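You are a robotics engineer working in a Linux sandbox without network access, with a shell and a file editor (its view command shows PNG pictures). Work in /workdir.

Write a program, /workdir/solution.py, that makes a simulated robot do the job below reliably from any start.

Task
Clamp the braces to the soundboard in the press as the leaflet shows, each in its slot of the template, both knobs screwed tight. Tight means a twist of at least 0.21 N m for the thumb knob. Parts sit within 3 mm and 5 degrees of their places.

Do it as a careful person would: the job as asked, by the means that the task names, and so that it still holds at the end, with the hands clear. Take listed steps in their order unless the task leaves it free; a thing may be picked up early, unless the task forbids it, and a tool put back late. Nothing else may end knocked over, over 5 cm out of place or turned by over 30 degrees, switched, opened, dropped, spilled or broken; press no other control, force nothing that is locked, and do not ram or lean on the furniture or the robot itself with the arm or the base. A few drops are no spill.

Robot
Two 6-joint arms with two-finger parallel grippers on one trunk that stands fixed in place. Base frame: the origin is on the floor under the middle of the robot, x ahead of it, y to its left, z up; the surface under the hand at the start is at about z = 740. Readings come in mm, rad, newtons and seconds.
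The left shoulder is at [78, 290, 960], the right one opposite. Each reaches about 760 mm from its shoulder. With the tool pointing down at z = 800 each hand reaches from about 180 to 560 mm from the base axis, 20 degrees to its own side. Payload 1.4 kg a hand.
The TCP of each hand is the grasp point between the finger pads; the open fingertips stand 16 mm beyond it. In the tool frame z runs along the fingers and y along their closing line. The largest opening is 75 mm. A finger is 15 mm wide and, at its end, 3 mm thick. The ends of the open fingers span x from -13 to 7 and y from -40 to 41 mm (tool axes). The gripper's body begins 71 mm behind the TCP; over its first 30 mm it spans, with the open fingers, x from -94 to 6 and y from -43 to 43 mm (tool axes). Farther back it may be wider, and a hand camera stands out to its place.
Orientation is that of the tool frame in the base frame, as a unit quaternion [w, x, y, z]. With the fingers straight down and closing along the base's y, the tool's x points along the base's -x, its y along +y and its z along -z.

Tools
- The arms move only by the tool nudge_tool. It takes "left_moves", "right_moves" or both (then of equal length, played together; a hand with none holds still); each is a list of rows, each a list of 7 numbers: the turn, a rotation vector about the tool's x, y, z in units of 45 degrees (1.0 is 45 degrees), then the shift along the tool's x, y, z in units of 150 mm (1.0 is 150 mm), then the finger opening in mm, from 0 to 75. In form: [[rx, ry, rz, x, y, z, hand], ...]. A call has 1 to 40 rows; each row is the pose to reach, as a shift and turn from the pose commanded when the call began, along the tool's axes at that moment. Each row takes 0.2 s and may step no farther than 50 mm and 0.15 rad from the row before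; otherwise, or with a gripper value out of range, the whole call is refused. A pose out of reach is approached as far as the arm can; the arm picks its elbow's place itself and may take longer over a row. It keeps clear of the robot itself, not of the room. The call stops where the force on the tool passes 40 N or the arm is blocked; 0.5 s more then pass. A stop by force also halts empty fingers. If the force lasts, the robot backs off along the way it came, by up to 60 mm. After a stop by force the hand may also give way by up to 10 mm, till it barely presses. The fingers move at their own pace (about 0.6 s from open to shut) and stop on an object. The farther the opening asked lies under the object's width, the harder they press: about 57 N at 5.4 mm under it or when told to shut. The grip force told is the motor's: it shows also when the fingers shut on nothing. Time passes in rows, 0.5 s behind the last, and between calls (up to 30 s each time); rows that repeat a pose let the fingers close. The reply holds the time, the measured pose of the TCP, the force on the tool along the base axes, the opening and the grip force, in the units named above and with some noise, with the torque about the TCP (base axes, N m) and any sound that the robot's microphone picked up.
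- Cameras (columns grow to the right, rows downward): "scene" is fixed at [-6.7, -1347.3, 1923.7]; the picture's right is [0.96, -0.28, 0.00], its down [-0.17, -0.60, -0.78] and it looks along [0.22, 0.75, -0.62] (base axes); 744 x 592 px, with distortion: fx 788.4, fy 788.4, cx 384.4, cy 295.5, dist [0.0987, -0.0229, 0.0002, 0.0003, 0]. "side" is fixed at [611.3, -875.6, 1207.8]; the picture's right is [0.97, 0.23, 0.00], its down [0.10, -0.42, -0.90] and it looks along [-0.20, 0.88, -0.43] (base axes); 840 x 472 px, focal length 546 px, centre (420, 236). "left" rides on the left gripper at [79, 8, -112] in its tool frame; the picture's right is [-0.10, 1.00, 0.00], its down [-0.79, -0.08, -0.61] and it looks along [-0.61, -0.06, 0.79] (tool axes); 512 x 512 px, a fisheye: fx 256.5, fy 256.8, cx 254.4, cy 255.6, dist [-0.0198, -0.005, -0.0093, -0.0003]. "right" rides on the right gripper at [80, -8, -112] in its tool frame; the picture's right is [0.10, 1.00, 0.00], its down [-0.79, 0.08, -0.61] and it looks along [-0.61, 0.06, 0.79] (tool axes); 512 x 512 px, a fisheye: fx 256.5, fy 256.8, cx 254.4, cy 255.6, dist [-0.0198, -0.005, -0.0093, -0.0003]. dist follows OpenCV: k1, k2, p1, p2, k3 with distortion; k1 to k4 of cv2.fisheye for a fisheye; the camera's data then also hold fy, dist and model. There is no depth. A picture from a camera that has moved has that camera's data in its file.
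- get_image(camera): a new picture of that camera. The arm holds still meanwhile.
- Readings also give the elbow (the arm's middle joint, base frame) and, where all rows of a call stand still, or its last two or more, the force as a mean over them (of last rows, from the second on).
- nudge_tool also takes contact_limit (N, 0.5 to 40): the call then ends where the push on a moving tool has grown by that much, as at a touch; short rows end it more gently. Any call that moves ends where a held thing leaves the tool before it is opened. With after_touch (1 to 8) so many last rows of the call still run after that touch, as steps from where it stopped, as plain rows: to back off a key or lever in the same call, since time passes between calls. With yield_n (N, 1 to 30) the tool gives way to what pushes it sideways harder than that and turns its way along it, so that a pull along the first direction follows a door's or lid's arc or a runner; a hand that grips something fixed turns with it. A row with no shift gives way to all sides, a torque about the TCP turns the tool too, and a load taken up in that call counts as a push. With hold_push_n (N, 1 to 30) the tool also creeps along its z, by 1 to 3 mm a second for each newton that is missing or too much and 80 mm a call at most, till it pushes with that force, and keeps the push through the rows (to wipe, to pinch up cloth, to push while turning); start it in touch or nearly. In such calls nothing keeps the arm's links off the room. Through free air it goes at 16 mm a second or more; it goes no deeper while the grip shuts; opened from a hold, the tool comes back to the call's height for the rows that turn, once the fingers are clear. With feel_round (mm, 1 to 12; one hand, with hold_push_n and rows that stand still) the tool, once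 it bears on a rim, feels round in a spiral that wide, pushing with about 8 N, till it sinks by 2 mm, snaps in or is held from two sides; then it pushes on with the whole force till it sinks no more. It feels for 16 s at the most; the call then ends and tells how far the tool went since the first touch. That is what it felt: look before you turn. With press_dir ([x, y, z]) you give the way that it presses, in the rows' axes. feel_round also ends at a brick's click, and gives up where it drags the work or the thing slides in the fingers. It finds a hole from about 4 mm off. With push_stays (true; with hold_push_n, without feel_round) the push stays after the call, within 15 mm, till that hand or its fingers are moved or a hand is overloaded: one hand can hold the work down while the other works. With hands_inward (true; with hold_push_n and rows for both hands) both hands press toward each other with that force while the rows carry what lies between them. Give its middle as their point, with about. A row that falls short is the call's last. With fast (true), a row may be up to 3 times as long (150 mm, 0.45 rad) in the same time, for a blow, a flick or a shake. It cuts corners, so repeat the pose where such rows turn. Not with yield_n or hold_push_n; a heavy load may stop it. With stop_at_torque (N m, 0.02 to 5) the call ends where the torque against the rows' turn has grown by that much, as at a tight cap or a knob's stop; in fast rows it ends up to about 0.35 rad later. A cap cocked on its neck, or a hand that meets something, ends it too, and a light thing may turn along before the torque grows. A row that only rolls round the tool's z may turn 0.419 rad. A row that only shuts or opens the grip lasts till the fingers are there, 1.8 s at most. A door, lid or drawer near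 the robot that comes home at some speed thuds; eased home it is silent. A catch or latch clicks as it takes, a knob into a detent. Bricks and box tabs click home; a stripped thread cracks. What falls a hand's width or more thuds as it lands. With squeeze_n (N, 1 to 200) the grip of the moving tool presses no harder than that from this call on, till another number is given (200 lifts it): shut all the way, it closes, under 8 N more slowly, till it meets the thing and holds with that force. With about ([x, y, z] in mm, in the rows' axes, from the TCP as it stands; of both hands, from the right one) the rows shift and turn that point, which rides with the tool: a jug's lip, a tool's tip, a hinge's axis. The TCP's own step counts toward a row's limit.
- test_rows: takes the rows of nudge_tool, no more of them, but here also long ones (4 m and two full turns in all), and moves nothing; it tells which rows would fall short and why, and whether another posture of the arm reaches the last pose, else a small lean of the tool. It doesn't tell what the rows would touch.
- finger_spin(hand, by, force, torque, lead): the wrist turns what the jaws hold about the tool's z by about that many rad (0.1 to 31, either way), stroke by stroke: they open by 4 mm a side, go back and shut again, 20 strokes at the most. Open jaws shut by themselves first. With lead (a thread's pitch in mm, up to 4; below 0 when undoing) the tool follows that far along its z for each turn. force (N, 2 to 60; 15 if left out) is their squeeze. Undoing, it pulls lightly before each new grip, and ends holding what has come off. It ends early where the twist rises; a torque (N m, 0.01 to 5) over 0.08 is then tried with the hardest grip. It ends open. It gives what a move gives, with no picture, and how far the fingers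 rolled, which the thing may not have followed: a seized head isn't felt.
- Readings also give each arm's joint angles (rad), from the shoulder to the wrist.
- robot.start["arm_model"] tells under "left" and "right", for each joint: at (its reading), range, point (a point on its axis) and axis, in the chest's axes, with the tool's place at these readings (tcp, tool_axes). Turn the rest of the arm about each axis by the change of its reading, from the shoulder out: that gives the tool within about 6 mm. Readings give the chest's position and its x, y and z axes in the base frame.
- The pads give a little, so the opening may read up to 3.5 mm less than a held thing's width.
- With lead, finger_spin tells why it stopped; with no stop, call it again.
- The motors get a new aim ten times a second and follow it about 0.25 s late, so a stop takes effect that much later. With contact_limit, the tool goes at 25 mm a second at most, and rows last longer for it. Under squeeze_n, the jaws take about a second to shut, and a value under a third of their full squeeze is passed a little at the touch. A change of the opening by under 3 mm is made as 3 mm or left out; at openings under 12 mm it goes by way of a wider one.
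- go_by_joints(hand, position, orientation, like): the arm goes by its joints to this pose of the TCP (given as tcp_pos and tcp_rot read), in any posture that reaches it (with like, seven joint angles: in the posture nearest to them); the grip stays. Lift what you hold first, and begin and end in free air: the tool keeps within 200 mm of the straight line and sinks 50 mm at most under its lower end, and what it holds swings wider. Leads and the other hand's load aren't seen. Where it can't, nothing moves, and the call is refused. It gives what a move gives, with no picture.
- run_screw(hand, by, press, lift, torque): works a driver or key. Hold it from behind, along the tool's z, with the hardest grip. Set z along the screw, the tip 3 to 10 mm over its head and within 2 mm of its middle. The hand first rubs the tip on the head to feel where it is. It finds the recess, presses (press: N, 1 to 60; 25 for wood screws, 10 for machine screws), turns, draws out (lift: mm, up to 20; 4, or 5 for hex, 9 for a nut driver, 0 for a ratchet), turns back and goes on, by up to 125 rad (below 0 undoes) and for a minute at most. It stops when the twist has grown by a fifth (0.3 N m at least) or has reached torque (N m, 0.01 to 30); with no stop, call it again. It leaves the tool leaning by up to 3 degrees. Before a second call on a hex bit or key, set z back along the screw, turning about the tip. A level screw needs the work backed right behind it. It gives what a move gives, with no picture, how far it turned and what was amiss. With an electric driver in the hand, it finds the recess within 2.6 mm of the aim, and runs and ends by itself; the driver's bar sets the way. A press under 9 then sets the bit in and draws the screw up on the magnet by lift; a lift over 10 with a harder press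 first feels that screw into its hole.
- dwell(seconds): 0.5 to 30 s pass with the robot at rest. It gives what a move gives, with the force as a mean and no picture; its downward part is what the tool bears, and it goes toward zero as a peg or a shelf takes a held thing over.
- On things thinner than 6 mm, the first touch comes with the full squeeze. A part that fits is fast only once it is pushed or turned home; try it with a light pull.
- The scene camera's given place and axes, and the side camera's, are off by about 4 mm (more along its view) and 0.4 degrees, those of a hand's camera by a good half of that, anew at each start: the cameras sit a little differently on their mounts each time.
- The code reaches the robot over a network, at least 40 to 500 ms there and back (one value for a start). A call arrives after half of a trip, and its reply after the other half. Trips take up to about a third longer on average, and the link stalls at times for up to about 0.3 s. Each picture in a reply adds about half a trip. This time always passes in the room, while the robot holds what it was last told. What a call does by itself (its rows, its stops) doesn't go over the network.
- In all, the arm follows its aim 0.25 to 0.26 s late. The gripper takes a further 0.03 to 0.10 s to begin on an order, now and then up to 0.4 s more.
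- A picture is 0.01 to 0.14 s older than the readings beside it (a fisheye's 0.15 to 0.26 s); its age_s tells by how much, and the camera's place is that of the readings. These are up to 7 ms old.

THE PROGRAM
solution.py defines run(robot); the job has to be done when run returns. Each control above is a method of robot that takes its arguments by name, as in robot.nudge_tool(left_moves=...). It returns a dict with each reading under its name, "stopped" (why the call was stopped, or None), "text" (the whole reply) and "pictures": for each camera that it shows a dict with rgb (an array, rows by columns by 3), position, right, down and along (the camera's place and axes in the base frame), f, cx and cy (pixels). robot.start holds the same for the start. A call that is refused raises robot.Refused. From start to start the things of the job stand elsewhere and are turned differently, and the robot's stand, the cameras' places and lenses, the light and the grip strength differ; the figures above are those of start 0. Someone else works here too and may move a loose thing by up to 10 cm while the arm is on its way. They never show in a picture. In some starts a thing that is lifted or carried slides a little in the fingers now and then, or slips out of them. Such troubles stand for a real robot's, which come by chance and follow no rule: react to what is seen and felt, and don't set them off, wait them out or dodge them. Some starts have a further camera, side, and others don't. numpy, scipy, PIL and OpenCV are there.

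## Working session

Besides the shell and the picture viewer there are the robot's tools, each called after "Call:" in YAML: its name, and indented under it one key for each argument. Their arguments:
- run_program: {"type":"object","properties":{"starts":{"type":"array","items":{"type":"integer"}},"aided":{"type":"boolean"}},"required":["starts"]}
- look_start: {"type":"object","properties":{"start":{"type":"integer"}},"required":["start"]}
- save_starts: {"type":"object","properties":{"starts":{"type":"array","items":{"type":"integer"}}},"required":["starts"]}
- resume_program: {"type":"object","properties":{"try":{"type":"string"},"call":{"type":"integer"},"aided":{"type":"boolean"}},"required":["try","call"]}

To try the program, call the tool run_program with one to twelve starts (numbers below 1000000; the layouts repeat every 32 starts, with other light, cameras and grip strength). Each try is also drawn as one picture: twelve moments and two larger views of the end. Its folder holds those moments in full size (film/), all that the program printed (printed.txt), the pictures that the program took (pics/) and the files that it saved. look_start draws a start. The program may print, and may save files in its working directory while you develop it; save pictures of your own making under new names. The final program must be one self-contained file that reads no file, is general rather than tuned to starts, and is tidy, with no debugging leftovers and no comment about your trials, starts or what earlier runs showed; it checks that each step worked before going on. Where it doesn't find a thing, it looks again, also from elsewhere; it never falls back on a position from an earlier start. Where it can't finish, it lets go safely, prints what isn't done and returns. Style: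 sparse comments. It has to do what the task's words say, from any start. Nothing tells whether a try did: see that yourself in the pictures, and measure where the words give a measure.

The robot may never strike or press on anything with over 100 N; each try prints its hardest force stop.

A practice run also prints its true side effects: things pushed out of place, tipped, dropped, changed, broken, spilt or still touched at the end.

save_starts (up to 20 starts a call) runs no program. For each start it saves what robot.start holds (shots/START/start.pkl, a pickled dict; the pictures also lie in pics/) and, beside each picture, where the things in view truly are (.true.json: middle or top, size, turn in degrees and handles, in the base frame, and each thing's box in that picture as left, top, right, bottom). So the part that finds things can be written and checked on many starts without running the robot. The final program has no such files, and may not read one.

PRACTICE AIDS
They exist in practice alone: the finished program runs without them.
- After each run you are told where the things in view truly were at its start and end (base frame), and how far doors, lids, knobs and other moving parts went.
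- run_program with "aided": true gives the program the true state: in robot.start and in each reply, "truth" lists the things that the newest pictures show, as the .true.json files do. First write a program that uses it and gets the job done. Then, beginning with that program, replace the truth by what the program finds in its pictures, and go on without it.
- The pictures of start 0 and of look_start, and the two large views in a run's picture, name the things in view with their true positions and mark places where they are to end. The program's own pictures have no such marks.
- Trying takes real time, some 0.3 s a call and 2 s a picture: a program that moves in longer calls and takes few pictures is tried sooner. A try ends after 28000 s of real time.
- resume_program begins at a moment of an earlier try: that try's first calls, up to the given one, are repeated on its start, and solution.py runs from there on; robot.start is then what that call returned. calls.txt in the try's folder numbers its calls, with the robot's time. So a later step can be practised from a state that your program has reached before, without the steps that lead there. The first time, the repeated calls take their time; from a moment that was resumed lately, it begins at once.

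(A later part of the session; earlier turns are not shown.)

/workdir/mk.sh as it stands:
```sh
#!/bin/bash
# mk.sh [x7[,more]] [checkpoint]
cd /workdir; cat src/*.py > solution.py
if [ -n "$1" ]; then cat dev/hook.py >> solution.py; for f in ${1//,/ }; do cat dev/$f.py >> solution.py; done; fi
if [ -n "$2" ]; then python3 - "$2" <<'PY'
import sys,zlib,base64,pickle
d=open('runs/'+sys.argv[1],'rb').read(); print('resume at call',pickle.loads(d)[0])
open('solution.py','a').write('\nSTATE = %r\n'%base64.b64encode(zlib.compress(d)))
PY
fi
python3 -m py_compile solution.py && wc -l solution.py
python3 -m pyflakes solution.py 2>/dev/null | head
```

```bash
cd /workdir; cat src/i_job.py; cat dev/x7.py dev/hook.py dev/tr.sh
```

```text
# The job

HALF_TURN = flat(yaw=np.pi)
MEETING = shift(400, 0, TABLE + 120)  # where one hand passes a brace to the other
PLACES = [(x, y) for y in (-490, -250, -10, 230, 480) for x in (310, 490, 670)]
CUES = {BOARD: wooden, TEMPLATE: orange, CAUL: wooden}


class Job(Hands):

    def __init__(self, robot):
        super().__init__(robot)
        self.plates, self.before, self.work = {}, {}, None

    def survey(self):
        x, y = self.press.X[:2, 3]
        for hand, shape in (('right', TEMPLATE), ('left', BOARD)):
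            if shape not in self.plates:
                places = [(x + ahead, y + SIDE[hand] * aside) for aside in (280, 420) for ahead in (-70, -200, 50)]
                pic, fit = self.find(self.arm(hand), shape, TABLE + 24, CUES[shape], places)
                self.learn(pic, fit, TABLE + 24)
                self.plates[shape] = Thing(shape, levelled(fit.X, TABLE + 24))
                self.rests[shape] = Thing(REST, levelled(fit.X, TABLE))
                self.things += [self.plates[shape], self.rests[shape]]
        pic, fit = self.find(self.nearer((x, y)), CAUL, TABLE, wooden, [(x - 185, y), (x - 185, y + 80), (x - 185, y - 80)])
        self.plates[CAUL] = Thing(CAUL, levelled(fit.X, TABLE))
        self.things.append(self.plates[CAUL])

    def look_over(self):
        """Scans the whole table, and keeps the pictures to tell later where a dropped brace has got to."""
        self.before = {place: self.glance(place) for place in PLACES}
        for pic in self.before.values():
            self.scan(pic)
        self.find_holder()

    def look_for(self, name):
        for turn, place in itertools.product((0, 45, -45), PLACES[::-1 if name == KNOB.name else 1]):
            if not self.loose(name):
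                self.scan(self.glance(place, turn=turn))
        if not self.loose(name):
            raise Trouble(f'no {name} is to be seen')

    def inspect(self, thing):
        """Takes a close look at a small part; gives it as it is now seen."""
        self.work = thing
        self.forget(thing)
        for turn in (0, 40):
            near = [t for t in self.scan(self.glance(thing.X[:3, 3], 200, turn)) if t.shape.name == thing.shape.name]
            if near:
                return min(near, key=lambda t: apart(t.X, thing.X))
        raise Trouble(f'the {thing.shape.name} is not where it was')

    def choose(self, name, targets):
        """The loose part of this name that is handiest for the targets."""
        def cost(thing):
            move = best_move(self.models, UPRIGHT.get(name, KNOB).grasps, thing.X, targets, self.boxes([thing]), 20, 1.0)
            return (move.cost if move else 20) + 5 * (thing.trust < .58) + 30 * (thing.shape in LYING.values())

        astray = [t for t in self.loose(name) if self.on_press(t.X)]
        if astray:
            return astray[0]
        self.look_for(name)
        return self.inspect(min(self.loose(name), key=cost))

    def fetch(self, thing, targets, rise, models=None):
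        """Takes a thing by a grasp that suits one of the targets, putting it down on the way where that helps."""
        self.work, models = thing, models or self.models
        for stops in range(4):
            boxes = self.boxes([thing])
            move = direct = best_move(models, thing.shape.grasps, thing.X, targets, boxes, rise, 1.0)
            if not direct or direct.cost > 3 + 2 * stops:
                spots = [X for X in self.spots(thing) if np.abs(apply(X, HOLES) - apply(thing.X, HOLES)).max() > 15]
                detour = spots and best_detour(models, thing.shape, thing.X, spots, targets, boxes, rise)
                if detour and (not direct or detour.cost + 1 + 2 * stops < direct.cost):
                    move = detour
            if not move:
                break
            arm = self.arm(move.hand)
            if not self.on_press(thing.X):
                thing.origin = thing.X
            self.take(arm, thing, move.grasp)
            if move is direct:
                return arm, move.to
            self.put(arm, move.to)
        raise Trouble(f'the {thing.shape.name} cannot be reached')

    def lay_plate(self, shape, z):
        thing = self.work = self.plates[shape]
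        places = [shift(z=z)] + [shift(z=z) @ HALF_TURN] * (shape is CAUL)
        place = min(places, key=lambda T: abs(yaw_of(inv(self.press.X @ T) @ thing.X)))
        holes = apply(inv(self.press.X @ place) @ thing.X, HOLES) - HOLES
        arm = self.arms[self.busy]
        if np.abs(holes[:, :2]).max() > 8 or holes[:, 2].max() + z > STUD_TOP - 3:
            arm, X = self.fetch(thing, [self.press.X @ T for T in places], STUD_TOP + 8 - z)
            place = inv(self.press.X) @ X
            self.slide_down(arm, place, self.onto_studs(arm, place))
        for _ in range(3):
            if self.proud(arm, thing, self.press, place, (0, SHANK_TOP - z)) < 4.3:
                return self.settled(thing, self.press.X @ place)
            move = best_move(self.models, shape.grasps, thing.X, [self.press.X @ place], self.boxes([thing]), 10, 1.0)
            if not move:
                break
            arm = self.arm(move.hand)
            self.take(arm, thing, move.grasp, 0)
            self.slide_down(arm, place, self.over(arm, self.press))
        raise Trouble(f'the {shape.name} hangs on the studs')

    def lay_caul(self):
        """Lays the caul; where that would stretch the arms too far, the press is drawn a little nearer first."""
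        def handy(press):
            strains = efforts(self.models, CAUL.grasps, [press @ shift(z=CAUL_LEVEL)], 35)
            return (strains + [g.cost for g in CAUL.grasps]).min() < 3.3

        while not handy(self.press.X) and apart(self.press.X, self.press.origin) < 30 and not self.on_press(self.plates[CAUL].X):
            hand = self.nearer(self.press.X[:3, 3]).hand
            self.draw_press(next((d for d in range(20, 60, 5) if handy(drawn(self.press.X, hand, d - 8))), 60))
        self.lay_plate(CAUL, CAUL_LEVEL)

    def settled(self, thing, X):
        thing.X, self.work = X, None
        self.stack.append(thing)

    def foot_of(self, thing):
        """Looks at a lying brace from the side, bringing it nearer if need be; tells to which side its foot is."""
        views = [Grasp((0, 0), 77, way * 90 * DEG, tilt, 0, 0, (45 - tilt) / 5) for way in (1, -1) for tilt in (45, 40, 35)]
        for _ in range(3):
            move = best_move(self.models, views, thing.X, [thing.X], self.boxes(), 0)
            if move:
                arm = self.arm(move.hand)
                arm.opening = 75.0
                self.travel(arm, arm.model.solve(thing.X @ move.grasp.G))
                return foot_side(*self.sight(arm, thing), thing.shape)
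            spots = [X for X in self.spots(thing) if takeable(self.models, views[::3], X, PLINTH)[1].min(initial=9) < 1]
            self.put(*self.fetch(thing, spots, 20))
        raise Trouble(f'the foot of the {thing.shape.name} is not to be seen')

    def stand_up(self, thing):
        """Stands a lying brace on its foot: one hand offers it by an end, and the other takes it at right angles."""
        self.work = thing
        foot, giver = self.foot_of(thing), self.nearer(thing.X[:3, 3])
        taker, side = next(arm for arm in self.arms.values() if arm is not giver), SIDE[giver.hand]
        turn, (length, width, height) = flat(yaw=np.pi * (foot != side)), SIZES[thing.shape.name]
        X = self.fetch(thing, [MEETING @ pose(rx(-side * 45 * DEG)) @ turn], 20, [giver.model])[1]
        self.travel(giver, giver.model.solve(X @ inv(thing.X)))
        self.feel(giver, giver.look(), spread(.2, .4))
        upright = Thing(UPRIGHT[thing.shape.name], giver.tool() @ thing.X @ turn @ pose(rx(side * 90 * DEG), (0, side * height / 2, width / 2)))
        grasp = Grasp((length / 2 - 54, 0), 6, 0, 10, width, 24)
        try:
            self.travel(taker, taker.model.solve(upright.X @ shift(z=80) @ grasp.G))
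            if not self.seize(taker, upright, grasp):
                raise Trouble(f'the fingers missed the {thing.shape.name}')
        finally:
            done, self.busy = (giver, taker.hand) if taker.held else (taker, giver.hand)
            done.held = None
            done.grip(45)
            done.follow(done.line(done.tool() @ shift(z=-60)), .3)
            self.park(done)
        self.work, upright.origin = upright, thing.origin
        self.feel(taker, taker.look(), spread(1, 1.5))
        self.put(taker, self.spot_for(taker))
        return self.inspect(upright)

    def rake(self, thing):
        """Sweeps a far brace nearer with the caul; gives it as it is then seen."""
        arm, caul = self.nearer(thing.X[:3, 3]), self.plates[CAUL]
        fixed, heading = np.vstack([self.boxes([caul, *self.loose()]), self.leaflet()]), bearing(arm.hand, thing.X[:3, 3])
        grasp, poses, end = best_stroke(arm.model, caul, thing, self.boxes([caul, thing]), fixed, self.press.X[1, 3])
        drawn_in = arm.model.solve(flat(*SHOULDER[arm.hand], heading) @ pose(pointing(0, grasp.tilt * DEG), (350, 0, -100)))
        self.work = caul
        self.take(arm, caul, grasp)
        self.travel(arm, drawn_in)
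        self.travel(arm, arm.model.solve(shift(z=25) @ poses[0] @ inv(caul.X)))
        for leg in (poses[:1], poses[1:]):
            arm.follow([arm.model.solve(shift(z=-2) @ X @ inv(caul.X)) for X in leg], .25, False)
        thing.X = end
        arm.rise(40)
        self.travel(arm, drawn_in)
        self.put(arm, caul.origin)
        return self.inspect(thing)

    def set_brace(self, name, slot):
        template = self.plates[TEMPLATE]
        targets = [template.X @ slot, template.X @ slot @ HALF_TURN]
        thing = self.choose(name, targets)
        for _ in range(3):
            if not takeable(self.models, thing.shape.grasps + thing.shape.rough, thing.X, self.boxes([thing]))[0]:
                thing = self.rake(thing)
        while thing.shape is not UPRIGHT[name]:
            thing = self.stand_up(thing)
        arm, X = self.fetch(thing, targets, 20)
        place = inv(template.X) @ X
        self.insert(arm, template, place, TEMPLATE.top)
        self.let_go(arm, X, 8)
        if self.proud(arm, thing, template, place) > 2.2:
            raise Trouble(f'the {name} is not down in its slot')
        self.settled(thing, X)

    def start_knob(self, x):
        targets = [self.press.X @ flat(x, 0, THREAD_TOP, yaw) for yaw in np.arange(0, 360, 15) * DEG]
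        self.scan(self.glance(self.plates[CAUL].origin[:3, 3]))  # the caul may have hidden one
        thing = self.choose(KNOB.name, targets)
        arm, X = self.fetch(thing, targets, 20)
        place = inv(self.press.X) @ X
        self.insert(arm, self.press, place, STUD_TOP - THREAD_TOP)
        self.let_go(arm, X, 10)
        if self.proud(arm, thing, self.press, place) > 6:
            raise Trouble('the knob is not on its stud')
        thing.turns, thing.idle, thing.tight = 0, [.08], False
        self.settled(thing, X)

    def tighten(self, x):
        """Screws the knob on this stud down, stroke by stroke, till the twist tells that it is tight."""
        place = shift(x, 0, CAUL_TOP)
        knob = min(self.stack, key=lambda t: apart(t.X, self.press.X @ place))
        seat = (self.press.X @ place)[:3, 3]
        hand, grasp, start, end = best_sweep(self.models, seat, self.boxes([knob, self.press]))
        arm = self.arm(hand)
        arm.opening = grasp.opening
        self.travel(arm, arm.model.solve(shift(z=30) @ flat(*seat, start) @ grasp.G))
        seat = (self.base_in(arm.look(), self.press) @ place)[:3, 3]
        ready = flat(*seat, start) @ grasp.G
        arm.follow(arm.line(ready), .3)
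        squeeze = 22
        while True:
            arm.settle(ready, 1.5, tries=2)
            arm.grip(0, squeeze_n=squeeze)
            if not 25 < arm.width < 35:
                raise Trouble('the fingers missed the knob')
            knob.turns += (start - end) / (2 * np.pi)
            step = 4 * DEG if knob.tight else 15 * DEG if knob.turns > 5.1 else start - end
            most = self.turn_knob(arm, seat, grasp, start, end, step, knob.idle)
            knob.tight = most > .17
            if most >= TIGHT:
                break
            if knob.turns > 14:
                raise Trouble('the knob does not get tight')
            squeeze = min(squeeze + 6 * knob.tight, 50)
        arm.rise(30)
        if self.proud(arm, knob, self.press, place) > 3.5:
            raise Trouble('the knob is tight before it is down')

    def strays(self, lost):
        """Poses of the things that have newly come to lie on the table and may be the lost brace, the likeliest first."""
        name, found = lost.shape.name, []
        size, known = SIZES[name][0], [t for t in self.things if t.shape in SMALL and t not in self.loose(name)]
        fixtures = np.vstack([t.boxes() for t in known] + [rest.boxes()[:2] for rest in self.rests.values()])
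        for place, before in self.before.items():
            pic = self.uncovered(self.glance(place), known, 3)
            for patch in arrivals(pic, before):
                X, length, width = self.resting(pic, patch)
                far, ends = np.linalg.norm(pic.T[:3, 3] - X[:3, 3]), apply(X, np.outer([1, -1], [.4 * length, 0, 0]))
                core = 2 * cv2.distanceTransform(patch, cv2.DIST_L2, 3).max() * far / pic.f[0]
                colour = stuff(pic)[name][patch > 0].mean()
                fringe = any(all(clearance(end[None], box[None], 0) < 10 for end in ends) for box in fixtures)
                alike = .45 * size < length < size + 25 and width < 36 and core > 12 and colour > .25
                if alike and far < 450 and X[0, 3] > 205 and not fringe:
                    found.append((abs(length - size - 4) + far / 10 + apart(X, lost.X) / 12 - 25 * colour, X))
        return [X for _, X in sorted(found, key=lambda f: f[0])]

    def clear_stray(self, lost):
        """Takes a brace that lies anyhow, on or against something, to the free mat."""
        name = lost.shape.name
        for X in self.strays(lost)[:2]:
            thing, doubles = Thing(LYING.get(name, UPRIGHT[name]), X), [t for t in self.loose(name) if apart(t.X, X) < 20]
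            spots = sorted(self.spots(thing), key=lambda spot: apart(spot, X))[:1200]
            move = best_move(self.models, stray_grasps(SIZES[name][0]), X, spots, self.boxes(doubles))
            if move:
                arm = self.arm(move.hand)
                arm.opening = move.grasp.opening
                self.travel(arm, arm.model.solve(shift(z=45) @ X @ move.grasp.A))
                if self.seize(arm, thing, move.grasp):
                    self.forget(*doubles)
                    arm.rise(55, .3)
                    return self.put(arm, shift(z=move.grasp.proud) @ move.to)

    def find_plate(self, thing):
        """Looks for a plate around the place where it was last, and on the studs."""
        point, shape, loose = thing.X[:3, 3], thing.shape, spread(np.array([8, 8, 5]), np.array([10, 10, 15]))
        known = [thing.X] + [self.press.X @ shift(z=z) for z in (8, SHANK_TOP, STUD_TOP)]
        known += [levelled(thing.X, z) @ shift(0, y) for z in (TABLE + 5, TABLE + 30, TABLE + 55) for y in (-25, 0, 25)]
        for step in ((0, 0), (-70, 0), (0, 90), (0, -90), (70, 0)):
            pic = self.view(self.nearer(point), np.r_[point[:2] + step, TABLE + 24], 340, 10)
            starts = known + [X for z in (0, 25, 50) for X in guesses(pic, shape, TABLE + z, pale if shape is BOARD else CUES[shape], 3)]
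            fit = max((fit_at(pic, shape.edges, X, loose) for X in starts), key=lambda f: f.good * f.share)
            if fit.share > .55 and fit.good > len(shape.edges.P) / 8:
                thing.X = fit.X
                return self.things.append(thing)
        raise Trouble(f'the {shape.name} is not to be seen')

    def find_again(self, thing, trial):
        if thing.shape is KNOB and thing in self.things and self.on_press(thing.X):
            return
        self.forget(thing)
        if thing.shape not in SMALL:
            return self.find_plate(thing)
        name, count = thing.shape.name, len(self.loose(thing.shape.name))
        self.scan(self.glance(thing.X[:3, 3]))
        if name in SIZES and (trial > 1 or len(self.loose(name)) <= count):
            self.clear_stray(thing)

    def spot_for(self, arm):
        """A handy place on the mat for the small part that this arm holds."""
        thing, spots = arm.held, self.spots(arm.held)
        costs = efforts([arm.model], [thing.grasp], [*spots, thing.origin])[0, :-1, 0] + [apart(X, arm.tool()) / 300 for X in spots]
        free = (spots[k] for k in np.argsort(costs) if np.isfinite(costs[k]) and hand_clear(spots[k] @ thing.grasp.G, thing.grasp.opening, self.boxes()))
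        return next(free, thing.origin)

    def free_hand(self):
        """Lifts the hand clear and puts down what it still holds."""
        arm = self.arms[self.busy]
        if arm.held and not arm.holds():
            arm.held.X, arm.held = arm.tool() @ arm.held.X, None
        if not arm.held:
            arm.grip(max(arm.opening, arm.width + 8))
        if arm.tool()[2, 3] < TABLE + 130:
            arm.rise(55)
        arm.anchor()
        if arm.held:
            self.put(arm, self.spot_for(arm) if arm.held.shape in SMALL else arm.held.origin)

    def recover(self, trial):
        self.free_hand()
        if self.stack:
            with contextlib.suppress(Trouble):
                self.track_press(self.arms[self.busy])
        if self.work:
            self.find_again(self.work, trial)

    def steps(self):
        yield 'finding the press', self.find_press, ()
        yield 'finding the plates', self.survey, ()
        yield 'the soundboard', self.lay_plate, (BOARD, 0)
        yield 'the template', self.lay_plate, (TEMPLATE, BOARD.top)
        yield 'finding the small parts', self.look_over, ()
        for name, slots in SLOTS.items():
            for k, slot in enumerate(slots, 1):
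                yield f'{name} {k}', self.set_brace, (name, slot)
        yield 'the caul', self.lay_caul, ()
        for words, x in (('left', STUD), ('right', -STUD)):
            yield f'putting on the {words} knob', self.start_knob, (x,)
        for words, x in (('tightening the left', STUD), ('tightening the right', -STUD), ('rechecking the left', STUD)):
            yield f'{words} knob', self.tighten, (x,)

    def attempt(self, step, args=()):
        for trial in range(10):
            try:
                if trial:
                    self.recover(trial)
                step(*args)
                return True
            except Exception as trouble:  # whatever went wrong, the hand has to be freed
                print('Trouble:', trouble)
        return False

    def withdraw(self):
        self.free_hand()
        self.park(self.arms[self.busy])


def run(robot):
    job = Job(robot)
    steps = list(job.steps())
    while steps and job.attempt(*steps[0][1:]):
        steps.pop(0)
    job.attempt(job.withdraw)
    print('Not done: ' + ', '.join(words for words, _, _ in steps) if steps else 'The braces are clamped and both knobs are tight.')


def truth_of(name):
    return [(np.round(t['centre']).astype(int).tolist(), round(t['yaw']), round(t['tilt'])) for t in NOW.get('truth') or [] if name in t['name'] and 'rest' not in t['name']]


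traced(Hands, 'proud', lambda self, r, n, arm, thing, *a: say('proud', thing.shape.name, round(r, 1), [round(f['share'], 2) for f in REC['pics'][-1]['fits']], [t for t in truth_of(thing.shape.name) if t[0][2] > 758]))
traced(Hands, 'turn_knob', lambda self, r, n, arm, seat, grasp, start, end, step, idle: say('   stroke', arm.hand, grasp.tilt, round(start / DEG), round(end / DEG), f'most {r:.2f} idle {np.median(idle):.2f} calls {n}'))
traced(Job, "find_again", lambda self, r, n, thing, trial: say('again', thing.shape.name, untwist(thing.X), truth_of(thing.shape.name)))


def print(*a, **k):
    import builtins
    if k or a[0] != 'Trouble:':
        builtins.print(*a, **k)
    if not k:
        say('##', *a)
        if a[0] == 'Trouble:' and not isinstance(a[1], Trouble):
            say('## Error', traceback.format_exc()[-700:])


def run(robot):
    b, fresh = restored(robot, Job)
    for key, value in dict(scanned=set(), work=None, idle={}, done=0).items():
        b.__dict__.setdefault(key, value)
    for t in b.things:
        t.__dict__.setdefault('origin', t.X)
    b.done = globals().get('FIRST', b.done)
    steps = list(b.steps())[:globals().get('LAST', 99)]
    steps = [(n, (lambda *a: None) if k in globals().get('SKIP', ()) else f, a) for k, (n, f, a) in enumerate(steps)]
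    t0 = time.time()
    try:
        while b.done < len(steps) and b.attempt(*steps[b.done][1:]):
            b.done += 1
            say('done', steps[b.done - 1][0], f'real {time.time() - t0:.0f}')
            checkpoint(b, str(b.done))
        b.attempt(b.withdraw)
        print('left:', [s[0] for s in steps[b.done:]][:1], f'real {time.time() - t0:.0f}')
    except Exception:
        say(traceback.format_exc()[-900:])
        print('crash')
    finally:
        dump()


_sound = Hands.sound


def sound_(self, arm, base, beside):
    before = arm.held.X[:3, 3].copy()
    _sound(self, arm, base, beside)
    say('   sound', arm.held.X[:3, 3] - before)


Hands.sound = sound_
traced(Job, 'stand_up', lambda self, r, n, thing: say('stood', r.shape.top, truth_of(thing.shape.name)))
traced(Hands, 'put', lambda self, r, n, arm, X: say('put', untwist(X)))
_foot = foot_side


def foot_side(pic, fit, shape):
    r = _foot(pic, fit, shape)
    say('   foot', r, 'eye', inv(fit.C)[:3, 3], [round(f['share'], 2) for f in pic.rec['fits']], round(yaw_of(fit.X) / DEG), [t for t in truth_of(shape.name) if t[2] > 45])
    return r
traced(Hands, 'track_press', lambda self, r, n, arm: say('press', self.press.X[:2, 3], round(yaw_of(self.press.X) / DEG, 1), [round(f['share'], 2) for f in REC['pics'][-1]['fits']], truth_of('orange')))
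traced(Hands, 'draw_press', lambda self, r, n, d: say('drew', d, n))

traced(Bench, 'resting', lambda self, r, n, pic, patch: r[1] > 18 and r[2] > 5 and say('   patch', r[0][:3, 3].round(), round(yaw_of(r[0]) / DEG), round(r[1]), round(r[2]), 'far', round(np.linalg.norm(pic.T[:3, 3] - r[0][:3, 3]))))
traced(Hands, 'seize', lambda self, r, n, arm, thing, grasp: grasp.play > 3 and say('   SEIZE', r, round(arm.width, 1), 'tip', apply(arm.tool(), (2, 0, 14)).round(), 'low', grasp.low, 'tilt', grasp.tilt, 'open', grasp.opening, truth_of(thing.shape.name)))


import pickle, time, os, copy, traceback
np.set_printoptions(precision=2, suppress=True, linewidth=170)
REC = {'pics': [], 'calls': [], 'notes': []}
_look, _note = Arm.look, Arm.note
NOW = {'t': 0.0, 'call': 0, 'reply': None}


def say(*a):
    with open('log.txt', 'a') as f:
        print(f"[{NOW['t']:.0f}s c{NOW['call']} p{len(REC['pics']) - 1}]", *a, file=f)


def look_(self):
    pic = _look(self)
    REC['pics'].append(dict(hand=self.hand, q=pic.q, T=pic.T, cov=pic.cov, width=self.width, mount=self.model.mount, eye=self.model.eye(),
                            gains=self.gains, f=pic.f, c=pic.c, k=pic.k, t=NOW['t'], call=NOW['call'], fits=[], truth=NOW.get('truth')))
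    pic.rec = REC['pics'][-1]
    return pic


def note_(self, reply):
    _note(self, reply)
    NOW['t'], NOW['reply'] = reply['t'], reply
    REC['calls'].append((self.hand, reply['t'], self.q.copy(), getattr(self, 'aim', self.q).copy(), self.width, reply[self.hand + '_force'], reply[self.hand + '_ft_torque'], NOW['call'], self.model.tool(self.q)))
    for line in reply.get('text', '').split('\n'):
        if 'sound' in line or 'heard' in line:
            say(line)


Arm.look, Arm.note = look_, note_
_fit = Fit.__init__


def fit_(self, pic, E, guess, cov, reach=None):
    _fit(self, pic, E, guess, cov, reach)
    if hasattr(pic, 'rec'):
        pic.rec['fits'].append(dict(E=len(E.P), top=round(float(E.P[:, 2].max()), 1), guess=guess, cov=cov, C=self.C, good=self.good, share=self.share))


Fit.__init__ = fit_


class Counted:
    def __init__(self, robot):
        self.robot, self.start, self.Refused = robot, robot.start, robot.Refused

    def __getattr__(self, name):
        f = getattr(self.robot, name)

        def call(**kw):
            r = f(**kw)
            NOW['call'] += 1
            if 'truth' in r:
                NOW['truth'] = r['truth']
            return r
        return call


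def dump():
    pickle.dump(REC, open('rec.pkl', 'wb'))


def freeze(o, memo):
    if isinstance(o, Shape):
        return ('@shape', o.name, o.top)
    if isinstance(o, Counted):
        return ('@robot',)
    if isinstance(o, Picture):
        return ('@pic', cv2.imencode('.jpg', np.clip(o.img * .8, 0, 255).astype(np.uint8), [1, 95])[1], {k: v for k, v in o.__dict__.items() if k not in ('img', 'rec')})
    if isinstance(o, (list, tuple)):
        return type(o)(freeze(v, memo) for v in o)
    if isinstance(o, dict):
        return {freeze(k, memo): freeze(v, memo) for k, v in o.items()}
    if type(o).__name__ in globals() and hasattr(o, '__dict__'):
        if id(o) in memo:
            return ('@ref', id(o))
        memo.add(id(o))
        return ('@obj', id(o), type(o).__name__, freeze(o.__dict__, memo))
    return o


def thaw(o, memo, robot):
    if isinstance(o, tuple) and o and isinstance(o[0], str) and o[0][:1] == '@':
        if o[0] == '@shape':
            return next(s for s in [v for v in globals().values() if isinstance(v, Shape)] + [*UPRIGHT.values(), *LYING.values()] if (s.name, s.top) == o[1:])
        if o[0] == '@pic':
            pic = object.__new__(Picture)
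            pic.__dict__.update(o[2], img=cv2.imdecode(o[1], 1).astype(np.float32) / .8)
            return pic
        if o[0] == '@robot':
            return robot
        if o[0] == '@ref':
            return memo[o[1]]
        memo[o[1]] = new = object.__new__(globals()[o[2]])
        new.__dict__.update(thaw(o[3], memo, robot))
        if 'mat' in new.__dict__:
            new.mat = np.pad(new.mat, ((0, 0), (0, len(MAP_X) - new.mat.shape[1])), mode='edge')
        return new
    if isinstance(o, (list, tuple)):
        return type(o)(thaw(v, memo, robot) for v in o)
    if isinstance(o, dict):
        return {thaw(k, memo, robot): thaw(v, memo, robot) for k, v in o.items()}
    return o


def checkpoint(b, name):
    pickle.dump((NOW['call'], freeze(b, set())), open(f'ck_{name}.pkl', 'wb'))



def restored(robot, cls):
    robot = Counted(robot)
    if 'STATE' not in globals():
        return cls(robot), True
    import base64, zlib
    NOW['call'], state = pickle.loads(zlib.decompress(base64.b64decode(STATE)))
    b = thaw(state, {}, robot)
    b.__class__ = cls
    for arm in b.arms.values():
        arm.__dict__.setdefault('gains', 1.0)
    return b, False


_send = Arm.send
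REC['sends'] = []


def send_(self, aims, pace=1.0, **options):
    before, aim = self.q.copy(), self.aim.copy()
    try:
        return _send(self, aims, pace, **options)
    finally:
        r = NOW['reply']
        REC['sends'].append(dict(hand=self.hand, q0=before, aim0=aim, aims=np.clip(aims, Q_MIN, Q_MAX), q=self.q.copy(), pace=pace, call=NOW['call'], t=NOW['t'],
                                 held=self.held.shape.name if self.held else None, F=r[self.hand + '_force'], M=r[self.hand + '_ft_torque'], opt=options))


Arm.send = send_


def traced(cls, name, after):
    f = getattr(cls, name)

    def g(self, *a, **k):
        c = NOW['call']
        r = f(self, *a, **k)
        after(self, r, NOW['call'] - c, *a, **k)
        return r
    setattr(cls, name, g)


def _heights(self, r, n, arm, level, keys):
    say('   keys', r.ravel(), 'shares', [round(f['share'], 2) for f in REC['pics'][-1]['fits']])


traced(Hands, 'offsets', _heights)
traced(Arm, 'mend', lambda self, r, n, measure, within, tries: within < .6 and say('   mend', n, measure()[0]))
traced(Hands, 'take', lambda self, r, n, arm, thing, grasp, *a: say('took', f'@{arm.tool()[0, 3]:.0f},{arm.tool()[1, 3]:.0f} lean {np.linalg.norm(rvec(grasp.A[:3, :3] @ grasp.G[:3, :3].T)) / DEG:.0f}', thing.shape.name, arm.hand, 'tilt', grasp.tilt, apply(grasp.G, [2, 0, 14]), 'span', round(grasp.span, 1), 'width', round(arm.width, 1), 'calls', n))

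traced(Bench, 'scan', lambda self, r, n, pic: say('scan', pic.T[:2, 3].round(), [f"{t.shape.name[:4]}{t.shape.top}@{t.X[0, 3]:.0f},{t.X[1, 3]:.0f} {t.trust:.2f}" for t in r]))

_rub = Hands.rub


def rub_(self, arm, seat, offsets, enough):
    out, r = [str((inv(seat) @ arm.tool() @ arm.held.X)[:3, 3].round(1)) + ':'] * bool(len(offsets)), False
    for o in offsets:
        r = _rub(self, arm, seat, [o], enough)
        out.append(str((inv(seat) @ arm.tool() @ arm.held.X)[:3, 3].round(1)))
        if r:
            break
    out and say('   rub', r, *out)
    return r


Hands.rub = rub_
#!/bin/bash
# troubles of a run, with repeats folded
for d in /workdir/runs/$1_start*; do echo "== $(basename $d) $(grep -c . $d/log.txt) lines"; grep -E "##|Error|File" $d/log.txt | sed -e 's/## Trouble: //' -e 's/; the commanded pose.*//' -e 's/the \(left\|right\) arm was stopped: //' | awk '{k=$0; sub(/^\[[^]]*\] /,"",k); if(k==last){n++} else {if(n)printf " (+%d)",n; if(NR>1)printf "\n"; printf "  %s",substr($0,1,150); n=0}; last=k} END{if(n)printf " (+%d)",n; printf "\n"}'; done
```

```bash
cd /workdir; ./mk.sh x7
```

```text
2363 solution.py
```

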